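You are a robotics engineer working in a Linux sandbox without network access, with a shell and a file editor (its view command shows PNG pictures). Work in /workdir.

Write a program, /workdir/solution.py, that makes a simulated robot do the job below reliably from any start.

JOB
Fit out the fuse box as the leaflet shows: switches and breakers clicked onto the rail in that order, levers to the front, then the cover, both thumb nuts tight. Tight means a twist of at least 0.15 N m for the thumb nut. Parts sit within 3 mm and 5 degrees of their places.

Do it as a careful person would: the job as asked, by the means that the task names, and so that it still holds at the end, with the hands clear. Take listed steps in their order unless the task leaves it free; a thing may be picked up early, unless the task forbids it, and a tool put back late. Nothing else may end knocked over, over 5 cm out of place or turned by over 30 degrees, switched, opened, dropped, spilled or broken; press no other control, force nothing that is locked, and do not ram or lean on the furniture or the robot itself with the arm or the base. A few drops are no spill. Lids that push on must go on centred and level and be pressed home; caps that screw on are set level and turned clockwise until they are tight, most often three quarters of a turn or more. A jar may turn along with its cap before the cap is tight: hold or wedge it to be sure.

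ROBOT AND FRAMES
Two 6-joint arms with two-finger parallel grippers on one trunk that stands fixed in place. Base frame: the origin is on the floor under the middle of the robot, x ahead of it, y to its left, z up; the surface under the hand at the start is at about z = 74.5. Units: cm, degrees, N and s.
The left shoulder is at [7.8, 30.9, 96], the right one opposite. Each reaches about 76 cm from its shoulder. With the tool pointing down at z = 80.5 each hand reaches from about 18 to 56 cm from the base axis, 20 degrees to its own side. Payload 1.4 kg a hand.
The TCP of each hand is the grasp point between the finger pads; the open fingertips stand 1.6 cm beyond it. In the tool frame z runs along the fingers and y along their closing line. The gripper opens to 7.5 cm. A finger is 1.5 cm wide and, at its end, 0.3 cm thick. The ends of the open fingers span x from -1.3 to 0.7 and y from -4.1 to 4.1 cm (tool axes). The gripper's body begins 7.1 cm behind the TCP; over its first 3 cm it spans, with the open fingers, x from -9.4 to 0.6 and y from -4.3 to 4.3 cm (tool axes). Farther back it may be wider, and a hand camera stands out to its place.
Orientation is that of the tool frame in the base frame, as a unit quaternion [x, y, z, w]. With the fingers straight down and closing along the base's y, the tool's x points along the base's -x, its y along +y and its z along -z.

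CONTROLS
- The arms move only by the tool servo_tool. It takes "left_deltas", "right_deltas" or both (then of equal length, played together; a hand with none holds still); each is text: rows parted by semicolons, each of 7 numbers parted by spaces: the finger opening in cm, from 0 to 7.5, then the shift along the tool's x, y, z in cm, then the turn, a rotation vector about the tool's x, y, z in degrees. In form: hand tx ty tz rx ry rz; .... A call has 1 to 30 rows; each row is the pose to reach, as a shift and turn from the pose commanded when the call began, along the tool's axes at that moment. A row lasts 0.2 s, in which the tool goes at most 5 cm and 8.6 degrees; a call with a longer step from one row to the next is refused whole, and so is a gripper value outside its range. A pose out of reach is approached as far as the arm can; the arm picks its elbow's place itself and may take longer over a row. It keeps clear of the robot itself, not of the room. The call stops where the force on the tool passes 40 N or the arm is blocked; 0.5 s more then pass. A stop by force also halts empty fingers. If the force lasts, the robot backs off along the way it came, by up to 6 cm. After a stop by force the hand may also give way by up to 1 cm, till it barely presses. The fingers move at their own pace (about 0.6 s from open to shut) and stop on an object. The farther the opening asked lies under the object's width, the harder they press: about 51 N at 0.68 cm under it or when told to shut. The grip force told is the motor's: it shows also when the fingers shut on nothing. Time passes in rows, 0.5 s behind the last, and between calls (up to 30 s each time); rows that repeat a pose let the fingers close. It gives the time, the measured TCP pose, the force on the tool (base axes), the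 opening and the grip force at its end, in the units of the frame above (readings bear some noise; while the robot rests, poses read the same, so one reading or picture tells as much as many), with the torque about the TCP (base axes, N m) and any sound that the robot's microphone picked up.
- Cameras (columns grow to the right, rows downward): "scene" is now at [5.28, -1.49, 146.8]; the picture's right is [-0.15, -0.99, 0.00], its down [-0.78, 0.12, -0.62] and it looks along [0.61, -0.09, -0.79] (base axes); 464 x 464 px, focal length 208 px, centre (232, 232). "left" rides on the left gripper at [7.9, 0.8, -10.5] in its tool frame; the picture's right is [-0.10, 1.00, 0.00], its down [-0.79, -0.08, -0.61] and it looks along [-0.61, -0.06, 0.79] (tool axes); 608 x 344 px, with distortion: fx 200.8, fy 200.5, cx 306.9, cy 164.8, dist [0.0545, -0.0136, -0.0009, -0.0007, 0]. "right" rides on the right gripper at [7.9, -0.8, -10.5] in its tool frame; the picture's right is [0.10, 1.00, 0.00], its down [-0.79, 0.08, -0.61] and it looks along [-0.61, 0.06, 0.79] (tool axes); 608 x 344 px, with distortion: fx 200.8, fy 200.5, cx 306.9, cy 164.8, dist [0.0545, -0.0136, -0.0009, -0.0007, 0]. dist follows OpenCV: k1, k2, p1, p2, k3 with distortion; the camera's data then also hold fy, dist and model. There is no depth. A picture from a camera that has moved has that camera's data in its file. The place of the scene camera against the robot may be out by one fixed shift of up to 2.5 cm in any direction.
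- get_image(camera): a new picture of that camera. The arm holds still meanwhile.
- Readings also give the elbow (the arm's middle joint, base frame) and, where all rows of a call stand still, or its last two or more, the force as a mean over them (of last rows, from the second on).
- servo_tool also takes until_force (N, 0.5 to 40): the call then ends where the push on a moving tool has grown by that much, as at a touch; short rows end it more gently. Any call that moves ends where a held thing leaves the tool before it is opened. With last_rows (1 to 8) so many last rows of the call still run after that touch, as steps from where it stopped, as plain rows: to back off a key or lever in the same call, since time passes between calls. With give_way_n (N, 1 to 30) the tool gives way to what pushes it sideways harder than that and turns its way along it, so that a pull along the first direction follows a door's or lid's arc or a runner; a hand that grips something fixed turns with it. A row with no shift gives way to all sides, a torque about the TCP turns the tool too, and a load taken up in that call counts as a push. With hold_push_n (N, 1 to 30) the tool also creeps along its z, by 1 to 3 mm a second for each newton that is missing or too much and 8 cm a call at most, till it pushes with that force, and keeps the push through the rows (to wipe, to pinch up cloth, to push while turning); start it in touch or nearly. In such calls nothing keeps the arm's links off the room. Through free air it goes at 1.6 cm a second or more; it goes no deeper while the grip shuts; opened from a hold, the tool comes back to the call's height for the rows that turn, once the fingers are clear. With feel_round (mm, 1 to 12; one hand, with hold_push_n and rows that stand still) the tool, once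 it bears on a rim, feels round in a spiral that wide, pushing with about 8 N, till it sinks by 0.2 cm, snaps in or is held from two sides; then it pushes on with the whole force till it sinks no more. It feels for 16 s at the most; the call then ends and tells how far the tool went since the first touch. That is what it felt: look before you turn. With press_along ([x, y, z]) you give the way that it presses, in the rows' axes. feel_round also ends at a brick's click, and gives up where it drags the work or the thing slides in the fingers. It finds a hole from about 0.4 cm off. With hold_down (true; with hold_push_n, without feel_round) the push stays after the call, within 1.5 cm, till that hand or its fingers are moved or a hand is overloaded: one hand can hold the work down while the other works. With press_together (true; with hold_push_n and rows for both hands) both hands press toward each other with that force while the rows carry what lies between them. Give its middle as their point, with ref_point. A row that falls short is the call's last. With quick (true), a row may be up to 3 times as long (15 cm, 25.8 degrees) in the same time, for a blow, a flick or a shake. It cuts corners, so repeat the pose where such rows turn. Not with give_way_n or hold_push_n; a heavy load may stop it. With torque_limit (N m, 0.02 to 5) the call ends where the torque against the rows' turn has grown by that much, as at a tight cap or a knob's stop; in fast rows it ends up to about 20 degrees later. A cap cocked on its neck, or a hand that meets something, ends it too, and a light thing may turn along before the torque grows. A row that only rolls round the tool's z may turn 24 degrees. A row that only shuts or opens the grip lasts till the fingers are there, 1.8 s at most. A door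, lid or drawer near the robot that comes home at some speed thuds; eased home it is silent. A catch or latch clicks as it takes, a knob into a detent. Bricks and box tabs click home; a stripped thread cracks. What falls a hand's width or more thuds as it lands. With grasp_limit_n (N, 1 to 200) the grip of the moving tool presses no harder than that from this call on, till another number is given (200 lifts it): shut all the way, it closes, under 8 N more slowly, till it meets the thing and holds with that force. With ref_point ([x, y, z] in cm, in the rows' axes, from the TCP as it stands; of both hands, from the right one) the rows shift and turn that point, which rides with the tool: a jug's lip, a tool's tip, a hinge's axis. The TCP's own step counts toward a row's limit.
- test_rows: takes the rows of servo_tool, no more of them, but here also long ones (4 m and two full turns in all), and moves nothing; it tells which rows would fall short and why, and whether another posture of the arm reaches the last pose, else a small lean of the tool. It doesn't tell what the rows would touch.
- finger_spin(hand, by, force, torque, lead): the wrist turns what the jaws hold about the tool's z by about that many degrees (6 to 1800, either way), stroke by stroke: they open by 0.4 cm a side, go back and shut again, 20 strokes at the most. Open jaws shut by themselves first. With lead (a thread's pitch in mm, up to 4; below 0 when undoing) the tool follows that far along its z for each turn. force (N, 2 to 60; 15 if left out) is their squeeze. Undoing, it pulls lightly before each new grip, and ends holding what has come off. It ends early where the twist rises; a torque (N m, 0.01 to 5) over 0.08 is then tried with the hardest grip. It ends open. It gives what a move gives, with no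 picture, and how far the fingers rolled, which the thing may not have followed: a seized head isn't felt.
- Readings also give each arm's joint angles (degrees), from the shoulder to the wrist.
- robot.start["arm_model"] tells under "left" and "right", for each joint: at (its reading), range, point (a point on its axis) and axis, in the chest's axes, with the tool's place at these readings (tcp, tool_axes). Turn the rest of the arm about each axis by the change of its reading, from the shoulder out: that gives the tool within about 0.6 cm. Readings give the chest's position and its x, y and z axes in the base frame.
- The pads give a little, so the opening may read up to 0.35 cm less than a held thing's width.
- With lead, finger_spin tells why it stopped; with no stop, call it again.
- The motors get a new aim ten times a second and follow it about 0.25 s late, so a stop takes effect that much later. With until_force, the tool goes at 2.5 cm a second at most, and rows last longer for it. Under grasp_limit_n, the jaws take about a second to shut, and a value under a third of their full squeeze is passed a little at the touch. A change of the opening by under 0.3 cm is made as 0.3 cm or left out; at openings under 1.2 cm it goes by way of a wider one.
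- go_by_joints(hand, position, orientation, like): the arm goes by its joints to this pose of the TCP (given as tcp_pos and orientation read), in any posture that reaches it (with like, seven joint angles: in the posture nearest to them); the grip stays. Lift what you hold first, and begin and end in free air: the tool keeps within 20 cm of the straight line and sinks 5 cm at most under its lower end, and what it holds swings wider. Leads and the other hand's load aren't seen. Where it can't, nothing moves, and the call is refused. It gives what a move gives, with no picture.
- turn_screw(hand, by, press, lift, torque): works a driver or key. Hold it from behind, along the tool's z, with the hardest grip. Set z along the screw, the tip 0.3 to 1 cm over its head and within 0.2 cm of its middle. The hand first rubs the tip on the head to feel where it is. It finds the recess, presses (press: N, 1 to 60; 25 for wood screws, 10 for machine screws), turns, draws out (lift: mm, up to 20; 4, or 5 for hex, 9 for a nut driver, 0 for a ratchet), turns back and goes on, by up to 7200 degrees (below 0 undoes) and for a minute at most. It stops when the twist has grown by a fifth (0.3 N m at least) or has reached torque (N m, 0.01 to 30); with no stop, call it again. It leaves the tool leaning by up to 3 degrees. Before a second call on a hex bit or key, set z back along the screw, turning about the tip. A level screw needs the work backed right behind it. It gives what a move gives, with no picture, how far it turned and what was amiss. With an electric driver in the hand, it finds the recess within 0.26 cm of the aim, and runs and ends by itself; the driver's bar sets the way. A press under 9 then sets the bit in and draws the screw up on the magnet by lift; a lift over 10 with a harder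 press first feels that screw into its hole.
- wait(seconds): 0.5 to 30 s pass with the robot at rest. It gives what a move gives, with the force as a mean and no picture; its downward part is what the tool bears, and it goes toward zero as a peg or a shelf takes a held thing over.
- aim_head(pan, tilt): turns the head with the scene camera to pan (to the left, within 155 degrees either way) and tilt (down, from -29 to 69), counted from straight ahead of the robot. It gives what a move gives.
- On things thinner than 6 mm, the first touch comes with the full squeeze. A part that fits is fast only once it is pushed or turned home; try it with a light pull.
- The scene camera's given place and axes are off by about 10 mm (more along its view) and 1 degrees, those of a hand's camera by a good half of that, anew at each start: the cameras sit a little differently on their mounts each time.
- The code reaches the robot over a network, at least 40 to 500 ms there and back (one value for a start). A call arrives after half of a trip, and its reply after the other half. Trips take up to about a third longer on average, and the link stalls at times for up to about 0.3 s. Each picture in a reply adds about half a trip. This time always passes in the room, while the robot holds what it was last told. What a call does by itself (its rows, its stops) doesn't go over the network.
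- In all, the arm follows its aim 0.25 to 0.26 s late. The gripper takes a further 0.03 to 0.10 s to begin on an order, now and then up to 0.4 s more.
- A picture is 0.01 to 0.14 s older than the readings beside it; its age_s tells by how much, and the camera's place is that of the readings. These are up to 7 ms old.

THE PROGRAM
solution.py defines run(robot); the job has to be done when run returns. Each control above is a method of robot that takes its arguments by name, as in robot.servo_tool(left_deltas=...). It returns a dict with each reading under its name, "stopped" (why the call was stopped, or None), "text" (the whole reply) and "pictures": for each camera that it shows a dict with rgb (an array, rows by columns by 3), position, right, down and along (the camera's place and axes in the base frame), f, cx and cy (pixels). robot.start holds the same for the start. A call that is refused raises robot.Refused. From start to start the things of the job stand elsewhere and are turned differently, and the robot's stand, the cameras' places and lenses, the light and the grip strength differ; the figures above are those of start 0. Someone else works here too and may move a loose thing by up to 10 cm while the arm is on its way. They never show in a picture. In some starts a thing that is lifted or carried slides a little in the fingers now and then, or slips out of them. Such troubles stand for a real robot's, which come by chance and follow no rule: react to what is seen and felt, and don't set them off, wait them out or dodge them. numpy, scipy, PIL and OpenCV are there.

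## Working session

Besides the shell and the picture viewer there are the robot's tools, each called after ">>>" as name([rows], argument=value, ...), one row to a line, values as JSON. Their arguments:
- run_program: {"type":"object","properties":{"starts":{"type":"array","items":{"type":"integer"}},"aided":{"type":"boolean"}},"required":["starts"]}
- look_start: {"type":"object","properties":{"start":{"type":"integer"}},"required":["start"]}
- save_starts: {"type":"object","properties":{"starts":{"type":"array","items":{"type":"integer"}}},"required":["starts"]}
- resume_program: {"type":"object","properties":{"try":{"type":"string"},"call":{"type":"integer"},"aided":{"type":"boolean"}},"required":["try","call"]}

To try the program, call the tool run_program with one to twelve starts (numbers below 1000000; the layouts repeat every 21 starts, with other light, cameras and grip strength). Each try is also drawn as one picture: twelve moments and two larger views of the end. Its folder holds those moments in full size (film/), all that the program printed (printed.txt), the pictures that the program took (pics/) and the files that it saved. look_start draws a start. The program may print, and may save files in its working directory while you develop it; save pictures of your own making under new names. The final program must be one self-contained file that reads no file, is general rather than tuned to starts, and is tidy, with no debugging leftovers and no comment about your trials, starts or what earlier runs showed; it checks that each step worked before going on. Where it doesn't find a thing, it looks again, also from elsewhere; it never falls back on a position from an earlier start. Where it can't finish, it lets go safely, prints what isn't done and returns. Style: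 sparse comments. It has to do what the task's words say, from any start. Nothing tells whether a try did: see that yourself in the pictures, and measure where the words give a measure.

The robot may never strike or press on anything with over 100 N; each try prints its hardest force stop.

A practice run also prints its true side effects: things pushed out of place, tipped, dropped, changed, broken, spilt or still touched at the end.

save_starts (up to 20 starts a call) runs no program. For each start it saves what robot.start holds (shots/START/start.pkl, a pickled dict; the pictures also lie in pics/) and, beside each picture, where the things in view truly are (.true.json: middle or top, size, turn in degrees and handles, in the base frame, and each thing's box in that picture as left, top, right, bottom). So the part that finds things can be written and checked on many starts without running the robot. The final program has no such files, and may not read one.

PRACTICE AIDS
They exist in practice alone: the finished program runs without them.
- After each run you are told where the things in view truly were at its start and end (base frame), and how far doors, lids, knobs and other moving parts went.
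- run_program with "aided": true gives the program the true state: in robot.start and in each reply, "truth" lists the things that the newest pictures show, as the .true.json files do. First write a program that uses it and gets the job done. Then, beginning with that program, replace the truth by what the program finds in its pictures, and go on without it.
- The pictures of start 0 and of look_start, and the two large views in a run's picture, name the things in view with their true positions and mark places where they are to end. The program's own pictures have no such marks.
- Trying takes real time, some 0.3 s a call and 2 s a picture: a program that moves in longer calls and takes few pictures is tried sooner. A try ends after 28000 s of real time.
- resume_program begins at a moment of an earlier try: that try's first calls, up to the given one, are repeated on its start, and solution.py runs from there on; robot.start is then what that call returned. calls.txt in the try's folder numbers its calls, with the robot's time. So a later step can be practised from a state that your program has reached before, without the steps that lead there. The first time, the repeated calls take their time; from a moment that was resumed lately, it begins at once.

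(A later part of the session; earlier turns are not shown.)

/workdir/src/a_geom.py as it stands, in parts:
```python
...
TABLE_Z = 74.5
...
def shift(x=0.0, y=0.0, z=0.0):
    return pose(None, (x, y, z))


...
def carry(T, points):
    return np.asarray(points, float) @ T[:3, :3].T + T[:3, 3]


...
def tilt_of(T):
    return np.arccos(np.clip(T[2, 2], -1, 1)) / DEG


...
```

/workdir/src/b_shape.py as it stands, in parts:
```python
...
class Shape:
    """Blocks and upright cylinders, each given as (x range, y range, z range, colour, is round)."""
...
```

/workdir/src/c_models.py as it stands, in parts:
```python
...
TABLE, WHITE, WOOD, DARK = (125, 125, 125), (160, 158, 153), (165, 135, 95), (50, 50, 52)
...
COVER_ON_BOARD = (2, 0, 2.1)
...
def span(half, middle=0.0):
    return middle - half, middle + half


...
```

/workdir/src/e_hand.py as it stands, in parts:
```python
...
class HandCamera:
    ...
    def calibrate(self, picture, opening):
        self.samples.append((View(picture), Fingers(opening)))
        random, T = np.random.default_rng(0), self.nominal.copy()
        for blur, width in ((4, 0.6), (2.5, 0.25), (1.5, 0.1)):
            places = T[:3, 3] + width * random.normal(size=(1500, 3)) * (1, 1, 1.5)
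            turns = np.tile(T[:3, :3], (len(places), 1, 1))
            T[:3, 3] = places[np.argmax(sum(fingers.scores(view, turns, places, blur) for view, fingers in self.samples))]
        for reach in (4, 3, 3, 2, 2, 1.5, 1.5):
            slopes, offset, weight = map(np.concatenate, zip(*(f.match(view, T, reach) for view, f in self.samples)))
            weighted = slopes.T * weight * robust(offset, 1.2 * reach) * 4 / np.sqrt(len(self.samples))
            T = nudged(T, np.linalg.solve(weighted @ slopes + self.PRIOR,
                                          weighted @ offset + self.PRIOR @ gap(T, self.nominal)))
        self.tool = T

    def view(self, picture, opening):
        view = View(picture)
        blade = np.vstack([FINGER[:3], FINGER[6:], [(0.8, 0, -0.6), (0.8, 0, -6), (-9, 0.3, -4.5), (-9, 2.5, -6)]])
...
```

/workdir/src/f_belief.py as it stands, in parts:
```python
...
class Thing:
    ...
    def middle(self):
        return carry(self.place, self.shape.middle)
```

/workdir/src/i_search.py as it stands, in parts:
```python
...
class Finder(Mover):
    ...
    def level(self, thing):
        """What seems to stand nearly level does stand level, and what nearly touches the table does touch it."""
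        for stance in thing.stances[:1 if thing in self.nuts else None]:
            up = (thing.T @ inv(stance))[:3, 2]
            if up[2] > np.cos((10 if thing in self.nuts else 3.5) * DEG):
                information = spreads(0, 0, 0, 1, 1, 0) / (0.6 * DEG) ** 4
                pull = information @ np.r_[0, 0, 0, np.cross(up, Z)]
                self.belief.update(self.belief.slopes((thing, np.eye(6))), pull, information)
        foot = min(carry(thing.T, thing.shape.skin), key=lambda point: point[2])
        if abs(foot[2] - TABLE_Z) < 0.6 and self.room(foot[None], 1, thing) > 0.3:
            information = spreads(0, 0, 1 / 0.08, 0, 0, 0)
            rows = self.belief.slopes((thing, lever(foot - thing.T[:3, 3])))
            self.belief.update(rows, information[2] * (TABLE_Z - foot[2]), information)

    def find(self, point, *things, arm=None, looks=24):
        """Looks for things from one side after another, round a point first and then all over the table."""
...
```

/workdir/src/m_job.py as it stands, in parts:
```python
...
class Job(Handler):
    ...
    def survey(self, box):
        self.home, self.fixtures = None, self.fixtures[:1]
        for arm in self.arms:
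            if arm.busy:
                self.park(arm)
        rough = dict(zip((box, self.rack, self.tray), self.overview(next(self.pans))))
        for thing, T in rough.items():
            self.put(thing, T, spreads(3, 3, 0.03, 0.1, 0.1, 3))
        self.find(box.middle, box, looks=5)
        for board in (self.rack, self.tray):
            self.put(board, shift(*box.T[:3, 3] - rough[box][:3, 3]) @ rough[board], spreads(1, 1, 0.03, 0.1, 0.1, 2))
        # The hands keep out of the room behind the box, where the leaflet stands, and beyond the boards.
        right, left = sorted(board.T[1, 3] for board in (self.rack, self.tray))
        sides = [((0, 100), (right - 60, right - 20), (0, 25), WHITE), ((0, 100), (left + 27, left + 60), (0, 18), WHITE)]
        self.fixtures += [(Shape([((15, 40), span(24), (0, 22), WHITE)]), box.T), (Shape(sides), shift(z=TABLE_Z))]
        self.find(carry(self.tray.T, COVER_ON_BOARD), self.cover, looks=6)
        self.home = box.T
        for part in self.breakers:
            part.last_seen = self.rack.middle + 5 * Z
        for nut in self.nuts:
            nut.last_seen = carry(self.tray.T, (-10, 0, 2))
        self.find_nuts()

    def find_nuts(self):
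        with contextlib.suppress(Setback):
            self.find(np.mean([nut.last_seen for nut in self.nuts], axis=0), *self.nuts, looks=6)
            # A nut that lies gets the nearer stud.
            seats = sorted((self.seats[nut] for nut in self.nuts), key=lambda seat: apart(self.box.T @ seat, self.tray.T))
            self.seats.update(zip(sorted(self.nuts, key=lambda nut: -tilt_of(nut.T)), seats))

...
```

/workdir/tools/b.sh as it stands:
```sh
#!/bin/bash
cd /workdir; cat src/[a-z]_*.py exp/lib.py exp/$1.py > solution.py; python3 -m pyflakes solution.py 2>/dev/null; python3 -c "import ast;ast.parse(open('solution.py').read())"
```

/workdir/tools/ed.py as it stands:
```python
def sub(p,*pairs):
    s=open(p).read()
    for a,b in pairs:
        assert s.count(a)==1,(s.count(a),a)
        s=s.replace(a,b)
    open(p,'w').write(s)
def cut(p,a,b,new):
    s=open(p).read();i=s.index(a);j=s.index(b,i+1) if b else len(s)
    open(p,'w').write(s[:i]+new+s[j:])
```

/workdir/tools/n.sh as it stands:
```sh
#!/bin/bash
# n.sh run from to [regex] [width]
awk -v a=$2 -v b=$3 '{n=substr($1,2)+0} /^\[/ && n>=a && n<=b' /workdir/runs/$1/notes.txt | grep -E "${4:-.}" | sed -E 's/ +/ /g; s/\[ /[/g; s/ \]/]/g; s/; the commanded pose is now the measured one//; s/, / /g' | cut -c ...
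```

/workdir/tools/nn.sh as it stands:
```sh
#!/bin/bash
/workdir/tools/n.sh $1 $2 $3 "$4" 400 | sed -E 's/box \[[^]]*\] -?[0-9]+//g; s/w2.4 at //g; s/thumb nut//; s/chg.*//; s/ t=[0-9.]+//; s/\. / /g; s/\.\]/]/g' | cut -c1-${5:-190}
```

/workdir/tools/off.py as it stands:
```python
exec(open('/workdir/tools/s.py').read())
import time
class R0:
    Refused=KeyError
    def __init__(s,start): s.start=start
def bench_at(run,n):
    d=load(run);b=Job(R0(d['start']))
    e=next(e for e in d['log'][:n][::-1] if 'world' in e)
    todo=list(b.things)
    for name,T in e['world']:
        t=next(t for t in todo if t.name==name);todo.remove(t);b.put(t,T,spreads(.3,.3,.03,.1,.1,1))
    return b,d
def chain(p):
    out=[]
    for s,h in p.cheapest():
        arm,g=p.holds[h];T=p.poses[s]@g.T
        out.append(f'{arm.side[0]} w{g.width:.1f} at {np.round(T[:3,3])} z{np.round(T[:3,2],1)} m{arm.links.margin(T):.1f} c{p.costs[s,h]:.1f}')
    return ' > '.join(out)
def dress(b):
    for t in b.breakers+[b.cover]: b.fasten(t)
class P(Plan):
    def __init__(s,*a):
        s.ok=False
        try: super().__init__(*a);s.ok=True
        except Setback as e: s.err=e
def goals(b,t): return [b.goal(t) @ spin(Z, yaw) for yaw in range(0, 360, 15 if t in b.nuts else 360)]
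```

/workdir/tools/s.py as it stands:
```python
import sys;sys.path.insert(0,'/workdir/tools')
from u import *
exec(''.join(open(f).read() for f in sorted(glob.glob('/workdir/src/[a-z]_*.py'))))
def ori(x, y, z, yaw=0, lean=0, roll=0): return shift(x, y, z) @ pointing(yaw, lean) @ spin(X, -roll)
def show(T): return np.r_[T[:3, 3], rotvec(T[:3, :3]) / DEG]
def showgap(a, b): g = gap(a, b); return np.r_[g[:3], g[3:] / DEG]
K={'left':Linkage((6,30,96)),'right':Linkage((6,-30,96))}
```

View /workdir/v/a.png

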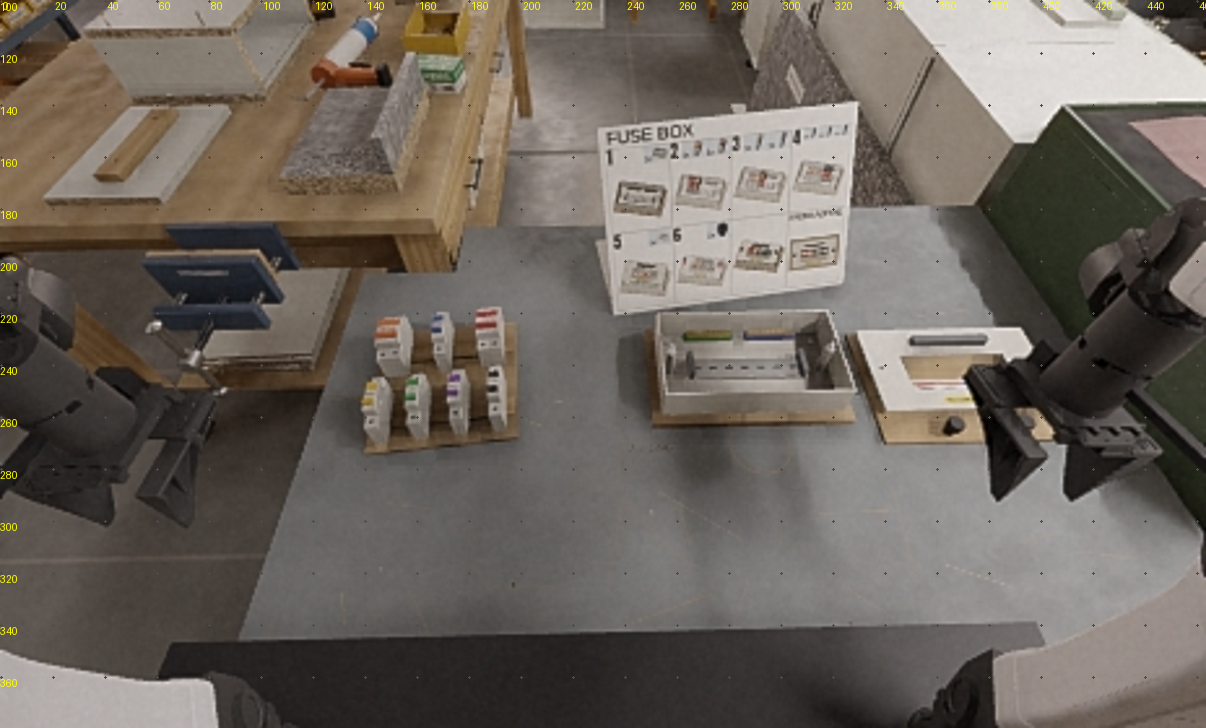

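```bash
cd /workdir; python3 - <<'E'
exec(open('tools/ed.py').read())
cut('src/m_job.py',"        # The hands keep out","        self.find(carry(self.tray.T, COVER_ON_BOARD)","        self.fence(box.T[:3, 3])\n")
sub('src/m_job.py',("""    def find_nuts(self):
""",'''    def fence(self, middle):
        """Keeps the hands out of the room behind the box, where the leaflet stands, and beyond the boards."""
        right, left = sorted(board.T[1, 3] - middle[1] for board in (self.rack, self.tray))
        zones = (((15, 40), span(25), (0, 22)), ((-55, 40), (right - 60, right - 20), (0, 25)),
                 ((0, 40), (left + 25, left + 60), (0, 18)))
        self.fixtures += [(Shape([(*zone, WHITE)]), shift(*middle)) for zone in zones]

    def find_nuts(self):
'''))
E
tools/nn.sh 016_start1 300 900 "STEP|PLAN|SETBACK" 260 | head -30
cat > /tmp/t.py <<'E'
exec(open('/workdir/tools/off.py').read())
for run,n in (('016_start1',312),('016_start1',433),('016_start8',308),('016_start8',324),('016_start18',305)):
    b,d=bench_at(run,n);b.fence(np.array([49,-2.5 if 'start18' not in run else -7.5,74.5]));dress(b)
    for t in b.nuts:
        if t.T is None: continue
        t0=time.time();p=P(b,t,goals(b,t));print(run,t.middle,round(tilt_of(t.T)),chain(p) if p.ok else p.err,len(p.openings),round(time.time()-t0,1))
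E
python3 /tmp/t.py
```

```text
[309] PLAN cover r w1.2 at [43 -2 84] z[-0 -0 -1] m2.3 c0.1 1 0.1s
[332] STEP fit_nut 
[332] PLAN  r [38 -31 77] z[-0.3 -0 -1] m5.2 c16.5 > r [31 -25 76] z[0 0.1 -1] m4.5 c1.4 > r [31 -25 76] z[0.1 0.4 -0.9] m6.2 c2.4 > r [39 -14 85] z[-0.2 0.8 -0.5] m5.9 c1.7 125 2.9s
[344] PLAN  r [28 -35 77] z[0 -0.1 -1] m4.5 c0.3 > r [28 -35 76] z[0.1 -0.4 -0.9] m4.4 c2.4 > r [39 -14 85] z[-0.2 0.8 -0.5] m5.9 c1.7 43 2.0s
[354] PLAN  r [28 -35 77] z[0.1 -0.4 -0.9] m4.4 c1.1 > r [39 -14 85] z[-0.2 0.8 -0.5] m5.9 c1.7 3 1.5s
[366] PLAN  r [39 -15 85] z[-0.2 0.8 -0.5] m5.6 c1.1 2 1.5s
[421] STEP fit_nut 
[421] PLAN  r [38 -31 77] z[0.1 0 -1] m7.4 c1.2 > r [31 -24 76] z[-0.1 0.2 -1] m2.7 c2.3 > l [30 -23 76] z[0.2 -0.4 -0.9] m1.1 c3.3 > l [39 10 84] z[-0.2 -0.8 -0.5] m5.3 c1.7 59 2.4s
[424] SETBACK the  is not where it should be
[432] PLAN  r w1.6 at [35 -44 77] z[0.1 0.3 -1] m7.2 c3.5 > r w1.6 at [28 -26 77] z[-0 -0.1 -1] m8.5 c3.1 > r [27 -28 76] z[0.2 0.4 -0.9] m3.1 c2.3 > r [27 23 76] z[0.2 0.4 -0.9] m2.0 c2.2 > l [27 23 76] z[0.2 0.4 -0.9] m5.2 c2.4 > l [39 10 84] z[-0.2 -0.8 -0.
[436] SETBACK stopped in row 3 (right hand): the arm was blocked
[444] PLAN  r w1.6 at [35 -44 77] z[0 0.3 -1] m7.0 c3.6 > r w1.6 at [28 -26 77] z[-0 -0.1 -1] m8.5 c3.1 > r [27 -28 76] z[0.2 0.4 -0.9] m3.1 c2.3 > r [27 23 76] z[0.2 0.4 -0.9] m2.0 c2.2 > l [27 23 76] z[0.2 0.4 -0.9] m5.2 c2.4 > l [39 10 84] z[-0.2 -0.8 -0.5]
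[448] SETBACK stopped in row 4 (right hand): the arm was blocked
[456] PLAN  r [35 -42 77] z[-0 -0.3 -1] m8.3 c2.6 > r [27 23 76] z[0.2 0.4 -0.9] m2.0 c2.2 > l [27 23 76] z[0.2 0.4 -0.9] m5.2 c2.4 > l [39 10 84] z[-0.2 -0.8 -0.5] m5.3 c1.7 64 2.6s
[465] SETBACK the fingers did not get round the 
[474] PLAN  r [35 -42 77] z[-0 -0.7 -0.7] m7.3 c2.3 > r [28 -27 77] z[-0.5 0 -0.9] m6.7 c0.6 > r [28 -27 77] z[-0.2 -0 -1] m8.4 c0.1 > r [39 10 85] z[-0.1 0.1 -1] m2.4 c0.4 39 2.4s
[483] SETBACK the fingers did not get round the 
[493] PLAN  r [35 -42 77] z[-0.1 -0.4 -0.9] m8.3 c2.4 > r [28 24 77] z[0.1 0.8 -0.6] m5.5 c1.1 > l [28 24 77] z[0 -0 -1] m8.3 c0.1 > l [39 10 85] z[-0 -0 -1] m4.8 c0.0 44 2.2s
[506] PLAN  r [28 24 77] z[0.1 0.8 -0.6] m5.6 c0.8 > l [28 24 77] z[0 -0 -1] m8.3 c0.1 > l [39 10 85] z[-0 -0 -1] m4.8 c0.0 31 1.7s
[517] PLAN  l [28 24 78] z[-0 0 -1] m8.6 c0.1 > l [39 10 85] z[-0 -0 -1] m4.8 c0.0 8 1.5s
[531] PLAN  l [39 10 85] z[-0 0 -1] m4.7 c0.0 1 1.4s
[580] STEP return_box fuse box
016_start1 [ 37.6  -30.66  76.67] 93 r w2.4 at [ 39. -31.  77.] z[-0.2 -0.  -1. ] m5.6 c16.7 > r w2.4 at [ 28. -35.  76.] z[ 0.  -0.1 -1. ] m4.5 c1.4 > r w2.4 at [ 28. -35.  76.] z[ 0.1 -0.4 -0.9] m4.4 c2.4 > r w2.4 at [ 38. -14.  85.] z[-0.2  0.8 -0.5] m5.9 c1.7 127 2.4
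016_start1 [ 37.6  -30.66  76.67] 93 r w2.4 at [ 38. -31.  77.] z[ 0.1  0.  -1. ] m7.7 c16.8 > r w2.4 at [ 31. -24.  76.] z[-0.1  0.2 -1. ] m2.7 c2.3 > l w2.4 at [ 30. -23.  76.] z[ 0.2 -0.4 -0.9] m1.1 c3.2 > l w2.4 at [39. 10. 84.] z[-0.2 -0.8 -0.5] m5.3 c1.7 104 2.2
016_start1 [ 34.97 -43.    75.73] 75 r w2.4 at [ 35. -42.  77.] z[-0.2 -0.1 -1. ] m6.7 c2.7 > r w2.4 at [ 38. -14.  84.] z[ 0.   0.9 -0.3] m2.6 c2.4 11 1.4
016_start8 [ 27.32 -39.94  76.3 ] 86 r w2.4 at [ 28. -39.  77.] z[-0.1 -0.4 -0.9] m6.1 c16.8 > r w2.4 at [ 39. -14.  85.] z[-0.2  0.8 -0.5] m5.8 c1.7 99 2.2
016_start8 [ 27.32 -39.94  76.3 ] 86 r w2.4 at [ 28. -39.  77.] z[-0.1 -0.6 -0.8] m8.3 c16.7 > r w2.4 at [28. 24. 77.] z[ 0.1  0.8 -0.6] m5.4 c1.1 > l w2.4 at [28. 24. 77.] z[ 0. -0. -1.] m8.3 c0.1 > l w2.4 at [39. 10. 85.] z[-0. -0. -1.] m4.7 c0.0 149 2.7
016_start8 [ 28.28 -28.04  75.59] 84 r w2.4 at [ 28. -29.  76.] z[ 0.1  0.4 -0.9] m4.4 c2.6 > r w2.4 at [ 39. -14.  85.] z[-0.2  0.8 -0.5] m5.8 c1.7 10 1.5
016_start8 [ 27.44 -39.81  76.23] 86 r w2.4 at [ 28. -39.  77.] z[-0.1 -0.4 -0.9] m6.2 c1.1 > r w2.4 at [27. 24. 76.] z[ 0.2  0.4 -0.9] m1.7 c2.4 > l w2.4 at [27. 24. 76.] z[ 0.2  0.4 -0.9] m5.0 c2.4 > l w2.4 at [39. 11. 84.] z[-0.2 -0.8 -0.5] m5.4 c1.7 82 2.6
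016_start18 [ 37.86 -57.08  75.89] 99 r w2.4 at [ 39. -58.  77.] z[-0.1  0.1 -1. ] m2.3 c16.5 > r w2.4 at [ 46. -28.  76.] z[-0.  -0.1 -1. ] m4.4 c1.5 > r w2.4 at [ 46. -28.  76.] z[ 0.1  0.4 -0.9] m6.5 c2.4 > r w2.4 at [ 37. -16.  85.] z[-0.2  0.8 -0.5] m6.1 c1.7 126 2.4
016_start18 [ 37.86 -57.08  75.89] 99 r w2.9 at [ 38. -57.  77.] z[-0.4 -0.3 -0.9] m4.3 c19.9 > r w2.9 at [34. 21. 77.] z[ 0.3  0.4 -0.9] m3.1 c3.5 > l w2.4 at [33. 22. 76.] z[ 0.3 -0.3 -0.9] m5.6 c2.2 > l w2.4 at [38.  9. 84.] z[-0.2 -0.8 -0.5] m5.2 c1.8 129 2.5
```

```bash
cd /workdir; python3 - <<'E'
exec(open('tools/ed.py').read())
sub('src/i_search.py',("abs(foot[2] - TABLE_Z) < 0.6 and","abs(foot[2] - TABLE_Z) < 0.75 and"))
sub('src/e_hand.py',("        self.tool = T\n","        self.tool = T\n        for view, _ in self.samples:\n            view.blurs.clear()\n"))
E
tools/b.sh e7; rm -rf runs/00[1-9]_*/pics runs/01[0-5]_*/pics
```

```text
(no output)
```

>>> run_program(starts=[8,22,23,24,25,32], aided=true)

```text
start 8: the program ran to its end; ended at 1204 s after 492 calls; force stops 0; side effects: none; picture: runs/017_start8/film.png
truly, at the start (base frame, cm): fuse box cover middle [48.5, -35.5, 77.5], turned -90.0 degrees; red main switch middle [53.6, 35.2, 79.3], turned -91.0 degrees; orange safety switch middle [53.8, 50.2, 79.3], turned -91.0 degrees; purple breaker middle [42.1, 39.8, 79.3], turned -91.0 degrees; yellow breaker middle [42.2, 51.3, 79.3], turned -91.0 degrees; blue breaker middle [53.7, 42.7, 79.3], turned -91.0 degrees; black breaker middle [42.0, 34.3, 79.3], turned -91.0 degrees; green breaker middle [42.1, 45.6, 79.3], turned -91.0 degrees; thumb nut middle [35.9, -31.0, 76.0], turned 133.0 degrees; thumb nut middle [27.4, -39.6, 75.7],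 turned 164.0 degrees; cover board middle [46.5, -35.5, 75.5], turned -90.0 degrees; breaker board middle [47.9, 42.8, 75.3], turned -91.0 degrees; polishing rag middle [38.2, -82.9, 96.1], its own corners [[24.5, -96.2, 96.1], [50.5, -96.6, 96.1], [51.3, -70.4, 96.1], [25.2, -69.9, 96.1]], 100% lying open
truly, at the end (base frame, cm): fuse box cover middle [47.9, -1.9, 82.6], turned -91.0 degrees; red main switch middle [48.0, 4.3, 80.2], turned -90.0 degrees; orange safety switch middle [47.9, 0.7, 80.2], turned -90.0 degrees; purple breaker middle [47.9, -2.0, 80.2], turned -90.0 degrees; yellow breaker middle [47.9, -3.8, 80.2], turned -90.0 degrees; blue breaker middle [47.9, -5.6, 80.2], turned -90.0 degrees; black breaker middle [47.9, -7.4, 80.2], turned -90.0 degrees; green breaker middle [47.9, -9.2, 80.2], turned -90.0 degrees; thumb nut middle [47.9, -13.8, 83.4], turned -54.0 degrees; thumb nut middle [48.0, 9.8, 83.4], turned -36.0 degrees; breaker board middle [47.9, 42.8, 75.3], turned -91.0 degrees; cover board middle [46.5, -35.5, 75.5], turned -90.0 degrees; polishing rag middle [38.2, -82.9, 96.1], its own corners [[24.5, -96.2, 96.1], [50.5, -96.6, 96.1], [51.3, -70.4, 96.1], [25.2, -69.9, 96.1]], 100% lying open
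truly, parts that move: vice handle turns from 0 (shut) to 4900 (open) degrees: 0 at the start, 0 to 0 on the way, 0 at the end; vice jaw slides from -2 (shut) to 55 (open) mm: -2 at the start, -2 to -2 on the way, -2 at the end
The fuse box is fitted out.
492 calls cpu 120 MB 323

start 22: the program ran to its end; ended at 1263 s after 565 calls; force stops 0; side effects: none; picture: runs/017_start22/film.png
truly, at the start (base frame, cm): fuse box cover middle [49.3, -36.0, 77.5], turned -92.0 degrees; red main switch middle [51.6, 36.5, 79.3], turned -91.0 degrees; orange safety switch middle [52.0, 51.5, 79.3], turned -91.0 degrees; purple breaker middle [40.1, 41.3, 79.3], turned -91.0 degrees; yellow breaker middle [40.4, 52.8, 79.3], turned -91.0 degrees; blue breaker middle [51.8, 44.0, 79.3], turned -91.0 degrees; black breaker middle [40.0, 35.8, 79.3], turned -91.0 degrees; green breaker middle [40.3, 47.1, 79.3], turned -91.0 degrees; thumb nut middle [37.6, -30.5, 76.6], turned -171.0 degrees; thumb nut middle [35.0, -42.9, 75.6], turned 179.0 degrees; fuse box middle [49.0, -2.5, 78.8], turned -90.0 degrees; breaker board middle [46.0, 44.1, 75.3], turned -91.0 degrees; cover board middle [47.3, -35.9, 75.5], turned -92.0 degrees
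truly, at the end (base frame, cm): fuse box cover middle [48.5, -1.5, 82.6], turned -90.0 degrees; red main switch middle [48.4, 4.7, 80.2], turned -90.0 degrees; orange safety switch middle [48.4, 1.1, 80.2], turned -90.0 degrees; purple breaker middle [48.4, -1.6, 80.2], turned -90.0 degrees; yellow breaker middle [48.4, -3.4, 80.2], turned -90.0 degrees; blue breaker middle [48.4, -5.2, 80.2], turned -90.0 degrees; black breaker middle [48.4, -7.0, 80.2], turned -90.0 degrees; green breaker middle [48.4, -8.8, 80.2], turned -90.0 degrees; thumb nut middle [48.4, -13.4, 83.4], turned -77.0 degrees; thumb nut middle [36.3, -43.5, 75.6], turned -151.0 degrees; breaker board middle [46.0, 44.1, 75.3], turned -91.0 degrees; cover board middle [47.6, -36.0, 75.5], turned -92.0 degrees; polishing rag middle [38.2, -82.9, 96.1], its own corners [[24.5, -96.2, 96.1], [50.5, -96.6, 96.1], [51.3, -70.4, 96.1], [25.2, -69.9, 96.1]], 100% lying open
truly, parts that move: vice handle turns from 0 (shut) to 4900 (open) degrees: 0 at the start, 0 to 0 on the way, 0 at the end; vice jaw slides from -2 (shut) to 55 (open) mm: -2 at the start, -2 to -2 on the way, -2 at the end
purple part, try 1: the purple part left the fingers
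thumb nut, try 1: the fingers did not get round the thumb nut
thumb nut, try 2: the fingers did not get round the thumb nut
thumb nut, try 3: the fingers did not get round the thumb nut
thumb nut, try 4: the fingers did not get round the thumb nut
thumb nut, try 5: the fingers did not get round the thumb nut
thumb nut, try 6: the fingers did not get round the thumb nut
Not done: tighten the second nut
565 calls cpu 179 MB 445

start 23: the program ran to its end; ended at 1205 s after 516 calls; force stops 0; side effects: none; picture: runs/017_start23/film.png
truly, at the start (base frame, cm): fuse box cover middle [53.5, -46.5, 77.5], turned -90.0 degrees; red main switch middle [59.0, 26.5, 79.3], turned -94.0 degrees; orange safety switch middle [60.0, 41.4, 79.3], turned -94.0 degrees; purple breaker middle [47.8, 31.7, 79.3], turned -94.0 degrees; yellow breaker middle [48.5, 43.2, 79.3], turned -94.0 degrees; blue breaker middle [59.5, 33.9, 79.3], turned -94.0 degrees; black breaker middle [47.4, 26.2, 79.3], turned -94.0 degrees; green breaker middle [48.1, 37.5, 79.3], turned -94.0 degrees; thumb nut middle [43.0, -41.5, 76.8], turned -90.0 degrees; thumb nut middle [43.6, -48.2, 76.6], turned 0.0 degrees; fuse box middle [54.0, -12.5, 78.8], turned -90.0 degrees; breaker board middle [53.7, 34.3, 75.3], turned -94.0 degrees
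truly, at the end (base frame, cm): fuse box cover middle [53.6, -10.6, 82.6], turned -91.0 degrees; red main switch middle [53.7, -4.4, 80.2], turned -91.0 degrees; orange safety switch middle [53.7, -8.0, 80.2], turned -91.0 degrees; purple breaker middle [53.6, -10.7, 80.2], turned -91.0 degrees; yellow breaker middle [53.5, -12.5, 80.2], turned -91.0 degrees; blue breaker middle [53.5, -14.3, 80.2], turned -91.0 degrees; black breaker middle [53.5, -16.1, 80.2], turned -91.0 degrees; green breaker middle [53.4, -17.9, 80.2], turned -91.0 degrees; thumb nut middle [53.9, 1.1, 83.4], turned 61.0 degrees; thumb nut middle [53.3, -22.5, 83.4], turned -80.0 degrees; cover board middle [51.5, -46.5, 75.5], turned -90.0 degrees; breaker board middle [53.7, 34.3, 75.3], turned -94.0 degrees
truly, parts that move: vice handle turns from 0 (shut) to 4900 (open) degrees: 0 at the start, 0 to 0 on the way, 0 at the end; vice jaw slides from -2 (shut) to 55 (open) mm: -2 at the start, -2 to -2 on the way, -2 at the end
blue part, try 1: the blue part is not where it should be
The fuse box is fitted out.
516 calls cpu 115 MB 332

start 24: the program ran to its end; ended at 1419 s after 549 calls; force stops 0; side effects: none; picture: runs/017_start24/film.png
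truly, at the start (base frame, cm): fuse box cover middle [54.6, -36.5, 77.5], turned -91.0 degrees; red main switch middle [58.8, 36.7, 79.3], turned -90.0 degrees; orange safety switch middle [58.9, 51.7, 79.3], turned -90.0 degrees; purple breaker middle [47.2, 41.3, 79.3], turned -90.0 degrees; yellow breaker middle [47.3, 52.8, 79.3], turned -90.0 degrees; blue breaker middle [58.9, 44.2, 79.3], turned -90.0 degrees; black breaker middle [47.2, 35.8, 79.3], turned -90.0 degrees; green breaker middle [47.3, 47.1, 79.3], turned -90.0 degrees; thumb nut middle [44.2, -31.3, 76.8], turned -91.0 degrees; thumb nut middle [42.4, -41.2, 76.6], turned 80.0 degrees; cover board middle [52.6, -36.4, 75.5], turned -91.0 degrees; breaker board middle [53.1, 44.3, 75.3], turned -90.0 degrees; polishing rag middle [43.2, -82.9, 96.1], its own corners [[29.5, -96.2, 96.1], [55.5, -96.6, 96.1], [56.3, -70.4, 96.1], [30.2, -69.9, 96.1]], 100% lying open
truly, at the end (base frame, cm): fuse box cover middle [53.0, -2.1, 82.6], turned -91.0 degrees; red main switch middle [53.2, 4.3, 80.2], turned -91.0 degrees; orange safety switch middle [53.1, 0.7, 80.2], turned -91.0 degrees; purple breaker middle [53.0, -2.0, 80.2], turned -91.0 degrees; yellow breaker middle [53.0, -3.8, 80.2], turned -91.0 degrees; blue breaker middle [53.0, -5.6, 80.2], turned -91.0 degrees; black breaker middle [52.9, -7.4, 80.2], turned -91.0 degrees; green breaker middle [52.9, -9.2, 80.2], turned -91.0 degrees; thumb nut middle [53.3, 9.8, 83.4], turned -171.0 degrees; thumb nut middle [52.8, -13.8, 83.4], turned -82.0 degrees; breaker board middle [53.1, 44.3, 75.3], turned -90.0 degrees; cover board middle [52.6, -36.4, 75.5], turned -91.0 degrees; polishing rag middle [43.2, -82.9, 96.1], its own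 corners [[29.5, -96.2, 96.1], [55.5, -96.6, 96.1], [56.3, -70.4, 96.1], [30.2, -69.9, 96.1]], 100% lying open
truly, parts that move: vice handle turns from 0 (shut) to 4900 (open) degrees: 0 at the start, 0 to 0 on the way, 0 at the end; vice jaw slides from -2 (shut) to 55 (open) mm: -2 at the start, -2 to -2 on the way, -2 at the end
orange part, try 1: the fuse box is not where it should be
The fuse box is fitted out.
549 calls cpu 128 MB 334

start 25: the program ran to its end; ended at 1067 s after 455 calls; force stops 0; side effects: none; picture: runs/017_start25/film.png
truly, at the start (base frame, cm): fuse box cover middle [48.5, -45.5, 77.5], turned -90.0 degrees; red main switch middle [55.2, 26.5, 79.3], turned -90.0 degrees; orange safety switch middle [55.2, 41.5, 79.3], turned -90.0 degrees; purple breaker middle [43.6, 31.0, 79.3], turned -90.0 degrees; yellow breaker middle [43.6, 42.5, 79.3], turned -90.0 degrees; blue breaker middle [55.2, 34.0, 79.3], turned -90.0 degrees; black breaker middle [43.6, 25.5, 79.3], turned -90.0 degrees; green breaker middle [43.6, 36.8, 79.3], turned -90.0 degrees; thumb nut middle [38.0, -40.5, 76.8], turned -90.0 degrees; thumb nut middle [37.0, -48.3, 76.6], turned -134.0 degrees; fuse box middle [49.0, -12.5, 78.8], turned -90.0 degrees; breaker board middle [49.4, 34.0, 75.3], turned -90.0 degrees; cover board middle [46.5, -45.5, 75.5], turned -90.0 degrees; fuse box leaflet middle [72.6, -18.5, 87.8], turned -90.0 degrees; vice handle middle [54.3, 74.0, 77.7], turned to 0.0 degrees (shut 0.0, open 4900.0)
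truly, at the end (base frame, cm): fuse box cover middle [48.3, -11.0, 82.6], turned -90.0 degrees; red main switch middle [48.2, -4.6, 80.2], turned -90.0 degrees; orange safety switch middle [48.2, -8.2, 80.2], turned -90.0 degrees; purple breaker middle [48.3, -10.9, 80.2], turned -90.0 degrees; yellow breaker middle [48.3, -12.7, 80.2], turned -90.0 degrees; blue breaker middle [48.3, -14.5, 80.2], turned -90.0 degrees; black breaker middle [48.3, -16.3, 80.2], turned -90.0 degrees; green breaker middle [48.3, -18.1, 80.2], turned -90.0 degrees; thumb nut middle [48.2, 0.9, 83.4], turned 60.0 degrees; thumb nut middle [48.3, -22.7, 83.4], turned -39.0 degrees; cover board middle [47.0, -45.6, 75.5], turned -90.0 degrees; breaker board middle [49.4, 34.0, 75.3], turned -90.0 degrees
truly, parts that move: vice handle turns from 0 (shut) to 4900 (open) degrees: 0 at the start, 0 to 0 on the way, 0 at the end; vice jaw slides from -2 (shut) to 55 (open) mm: -2 at the start, -2 to -2 on the way, -2 at the end
The fuse box is fitted out.
455 calls cpu 122 MB 359

start 32: the program ran to its end; ended at 1356 s after 527 calls; force stops 0; side effects: none; picture: runs/017_start32/film.png
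truly, at the start (base frame, cm): fuse box cover middle [55.2, -46.4, 77.5], turned -94.0 degrees; red main switch middle [58.0, 27.7, 79.3], turned -84.0 degrees; orange safety switch middle [56.4, 42.6, 79.3], turned -84.0 degrees; purple breaker middle [46.0, 31.0, 79.3], turned -84.0 degrees; yellow breaker middle [44.8, 42.4, 79.3], turned -84.0 degrees; blue breaker middle [57.2, 35.2, 79.3], turned -84.0 degrees; black breaker middle [46.6, 25.5, 79.3], turned -84.0 degrees; green breaker middle [45.4, 36.7, 79.3], turned -84.0 degrees; thumb nut middle [45.0, -40.7, 76.8], turned -94.0 degrees; thumb nut middle [43.6, -47.6, 76.6], turned -70.0 degrees; fuse box middle [54.0, -12.5, 78.8], turned -90.0 degrees; breaker board middle [51.4, 34.6, 75.3], turned -84.0 degrees
truly, at the end (base frame, cm): fuse box cover middle [53.4, -10.8, 82.6], turned -89.0 degrees; red main switch middle [53.2, -4.4, 80.2], turned -89.0 degrees; orange safety switch middle [53.3, -8.0, 80.2], turned -89.0 degrees; purple breaker middle [53.3, -10.7, 80.2], turned -89.0 degrees; yellow breaker middle [53.3, -12.5, 80.2], turned -89.0 degrees; blue breaker middle [53.3, -14.3, 80.2], turned -89.0 degrees; black breaker middle [53.4, -16.1, 80.2], turned -89.0 degrees; green breaker middle [53.4, -17.9, 80.2], turned -89.0 degrees; thumb nut middle [53.1, 1.1, 83.4], turned -156.0 degrees; thumb nut middle [53.4, -22.5, 83.4], turned -85.0 degrees; cover board middle [53.1, -46.2, 75.5], turned -94.0 degrees; breaker board middle [51.5, 34.6, 75.3], turned -84.0 degrees
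truly, parts that move: vice handle turns from 0 (shut) to 4900 (open) degrees: 0 at the start, 0 to 0 on the way, 0 at the end; vice jaw slides from -2 (shut) to 55 (open) mm: -2 at the start, -2 to -2 on the way, -2 at the end
red part, try 1: the red part has moved
orange part, try 1: the orange part is not where it should be
orange part, try 2: the orange part has moved
The fuse box is fitted out.
527 calls cpu 138 MB 382
```

```bash
cd /workdir; tools/nn.sh 017_start22 420 900 "STEP|PLAN|SETBACK" 130 | head -16; n=$(grep -m1 "did not get round" runs/017_start22/notes.txt | sed -E 's/\[([0-9]+)\].*/\1/'); tools/nn.sh 017_start22 $((n-8)) $((n+1)) "." 200
```

```text
[442] STEP fit_nut 
[442] PLAN  r [35 -42 77] z[-0.1 -0.6 -0.8] m6.2 c16.2 > r [28 -27 77] z[-0.5 0 -0.9] m6.7 c0.6 > r [28 -27 77] z[-0.2 -0 -1] m8.4
[453] SETBACK the fingers did not get round the 
[463] PLAN  r [35 -42 76] z[-0.1 -0.7 -0.7] m7.2 c20.6 > r [28 -30 77] z[-0.5 0 -0.9] m6.7 c0.5 > r [28 -30 77] z[-0.2 0 -1] m8.5 
[473] SETBACK the fingers did not get round the 
[481] PLAN  r [36 -42 77] z[0.1 -0.4 -0.9] m3.4 c27.8 > r [28 23 77] z[0.1 0.8 -0.6] m5.5 c1.1 > l [28 24 77] z[0 -0 -1] m8.3 c0.1
[490] SETBACK the fingers did not get round the 
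[500] PLAN  r [36 -43 77] z[0 -0 -1] m7.7 c26.3 > r [28 -29 76] z[0.1 -0.2 -1] m4.5 c1.9 > r [27 -29 76] z[0.2 -0.4 -0.9] m3.6 c2.
[511] SETBACK the fingers did not get round the 
[520] PLAN  r [36 -42 76] z[0.1 -0.7 -0.7] m8.5 c30.1 > r [28 -33 77] z[-0.5 0 -0.9] m6.7 c0.6 > r [28 -33 77] z[-0.2 0 -1] m8.4 c
[530] SETBACK the fingers did not get round the 
[538] PLAN  r [36 -43 77] z[0.1 -0.1 -1] m7.9 c23.8 > r [27 23 76] z[0.2 0.4 -0.9] m2.1 c2.2 > l [27 23 76] z[0.2 0.4 -0.9] m5.2 c
[548] SETBACK the fingers did not get round the 
[552] STEP return_box fuse box
[445] servo r [35.09 -42.14 82.26] F [-0.4 -0.5 0.4] g 3.18 0.1 
[446] pic right
[446] fit cover board q0.95/46/x0 at [47.33 -36.13 74.45 0.01 0.06 -2.53] 
[446] fit  q0.92/72/x1 at [34.73 -44.45 75.18 -50.2 58.45 67.82] 
[446] REL  [-3.55 -54.57 -7.04 -50.28 57.84 68.04] TRUE [0 -11.8 8.9] yaw 13.0 tilt 0  TRUE [-3.8 -41.2 1.1] yaw 269.0 tilt 75 
[447] servo r [35.2 -42.26 79.1] F [-0.7 0.5 0.1] g 3.18 0.1 
[448] servo r [35.18 -42.24 78.99] F [-0.2 0.1 0.9] g 3.18 0.0 
[449] pic right
[449] fit cover board q0.80/44/x0 at [47.31 -36.15 74.46 0.01 0.07 -2.38] 
[449] fit  q0.92/61/x1 at [34.77 -44.42 75.17 -50.48 59 68.1] 
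[449] REL  [-3.52 -54.53 -7.06 -50.55 58.39 68.31] TRUE [0 -11.8 8.9] yaw 13.0 tilt 0  TRUE [-3.8 -41.2 1.1] yaw 269.0 tilt 75 
[450] servo r [35.03 -42.19 78.39] F [-1.2 0.0 0.3] g 3.18 0.0 
[451] servo r [35.46 -42.42 77.1] F [-1.4 1.5 3.8] g 3.15 0.0 
[452] servo r [35.45 -42.4 77.05] F [-1.7 2.0 8.3] g 3.15 0.1 
[453] servo r [35.62 -42.48 77.03] F [-2.0 1.9 8.9] g 3.15 0.0 
[453] SETBACK the fingers did not get round the 
[454] servo r [35.81 -42.46 77.04] F [-0.53 0.31 2.44] g 4.56 0.0 
```

```bash
cd /workdir; grep -E "pic right" runs/017_start22/notes.txt | tail -32 | cut -d' ' -f1 | tr '\n' ' '; tools/nn.sh 017_start22 505 512 "." 200;  tools/nn.sh 017_start22 543 549 "." 200; python3 tools/o.py 017_start22 3 3 446:230,70,390,200r 449:230,70,390,200r 506:230,70,390,200r 507:230,70,390,200r 544:230,70,390,200r 2>&1 | tail -1
```

```text
[419] [424] [430] [435] [442] [446] [449] [459] [461] [463] [466] [469] [479] [481] [484] [486] [496] [498] [500] [503] [507] [516] [518] [520] [523] [526] [536] [538] [541] [544] [555] [563] [505] servo r [35.75 -42.73 78.3] F [-0.2 -0.5 0.6] g 4.41 0.0 
[506] servo r [35.84 -42.78 78.38] F [-0.4 -0.1 -0.2] g 4.41 0.0 
[507] pic right
[507] fit cover board q0.81/48/x4 at [47.59 -36.14 74.44 -0.04 0.12 -1.85] 
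[507] fit  q0.79/95/x0 at [36.04 -44.74 75.28 -59.58 55.98 76.13] 
[507] REL  [-2.26 -54.85 -6.94 -59.67 55.37 76.23] TRUE [0 -11.8 8.9] yaw 13.0 tilt 0  TRUE [-2.7 -41.5 1.1] yaw -68.0 tilt 75 
[508] servo r [36.09 -42.81 78.2] F [0.0 -0.2 0.3] g 4.41 0.0 
[509] servo r [36.12 -42.7 76.86] F [-0.4 -0.4 3.0] g 4.38 0.2 
[510] servo r [36.1 -42.77 76.8] F [-1.9 0.1 7.6] g 4.38 0.1 
[511] servo r [36.32 -42.77 76.77] F [-1.4 -0.6 6.9] g 4.38 0.0 
[511] SETBACK the fingers did not get round the 
[512] servo r [36.35 -42.8 76.77] F [-0.83 -0.16 2.78] g 5.79 0.1 
[543] servo r [35.92 -43.06 78.63] F [0.7 0.7 1.4] g 3.21 0.2 
[544] pic right
[544] fit cover board q0.81/48/x0 at [47.49 -36.11 74.44 -0.04 0.14 -1.61] 
[544] fit  q0.82/93/x2 at [36.44 -44.9 75.3 -65.52 49.97 86.28] 
[544] REL  [-1.87 -55.01 -6.92 -65.65 49.35 86.32] TRUE [0 -11.8 8.9] yaw 13.0 tilt 0  TRUE [-2.6 -41.8 1.1] yaw -56.0 tilt 75 
[545] servo r [36.01 -42.95 78.27] F [0.3 -0.1 0.0] g 3.21 0.1 
[546] servo r [36.03 -42.91 76.95] F [-1.5 1.2 6.8] g 3.18 0.1 
[547] servo r [36.03 -42.93 76.91] F [-2.8 0.2 10.6] g 3.18 0.0 
[548] servo r [36.53 -43.06 76.91] F [-1.7 -0.4 9.8] g 3.21 0.0 
[548] SETBACK the fingers did not get round the 
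[549] servo r [36.45 -43.16 76.93] F [-2.1 0.37 5.34] g 4.59 0.2 
StopIteration
```

```bash
cd /workdir; python3 tools/o.py 017_start22 3 3 442:230,20,390,150 446:230,70,390,200 449:230,70,390,200 503:230,70,390,200r 507:230,70,390,200r 544:230,70,390,200r 2>&1 | tail -1
```

```text
(no output)
```

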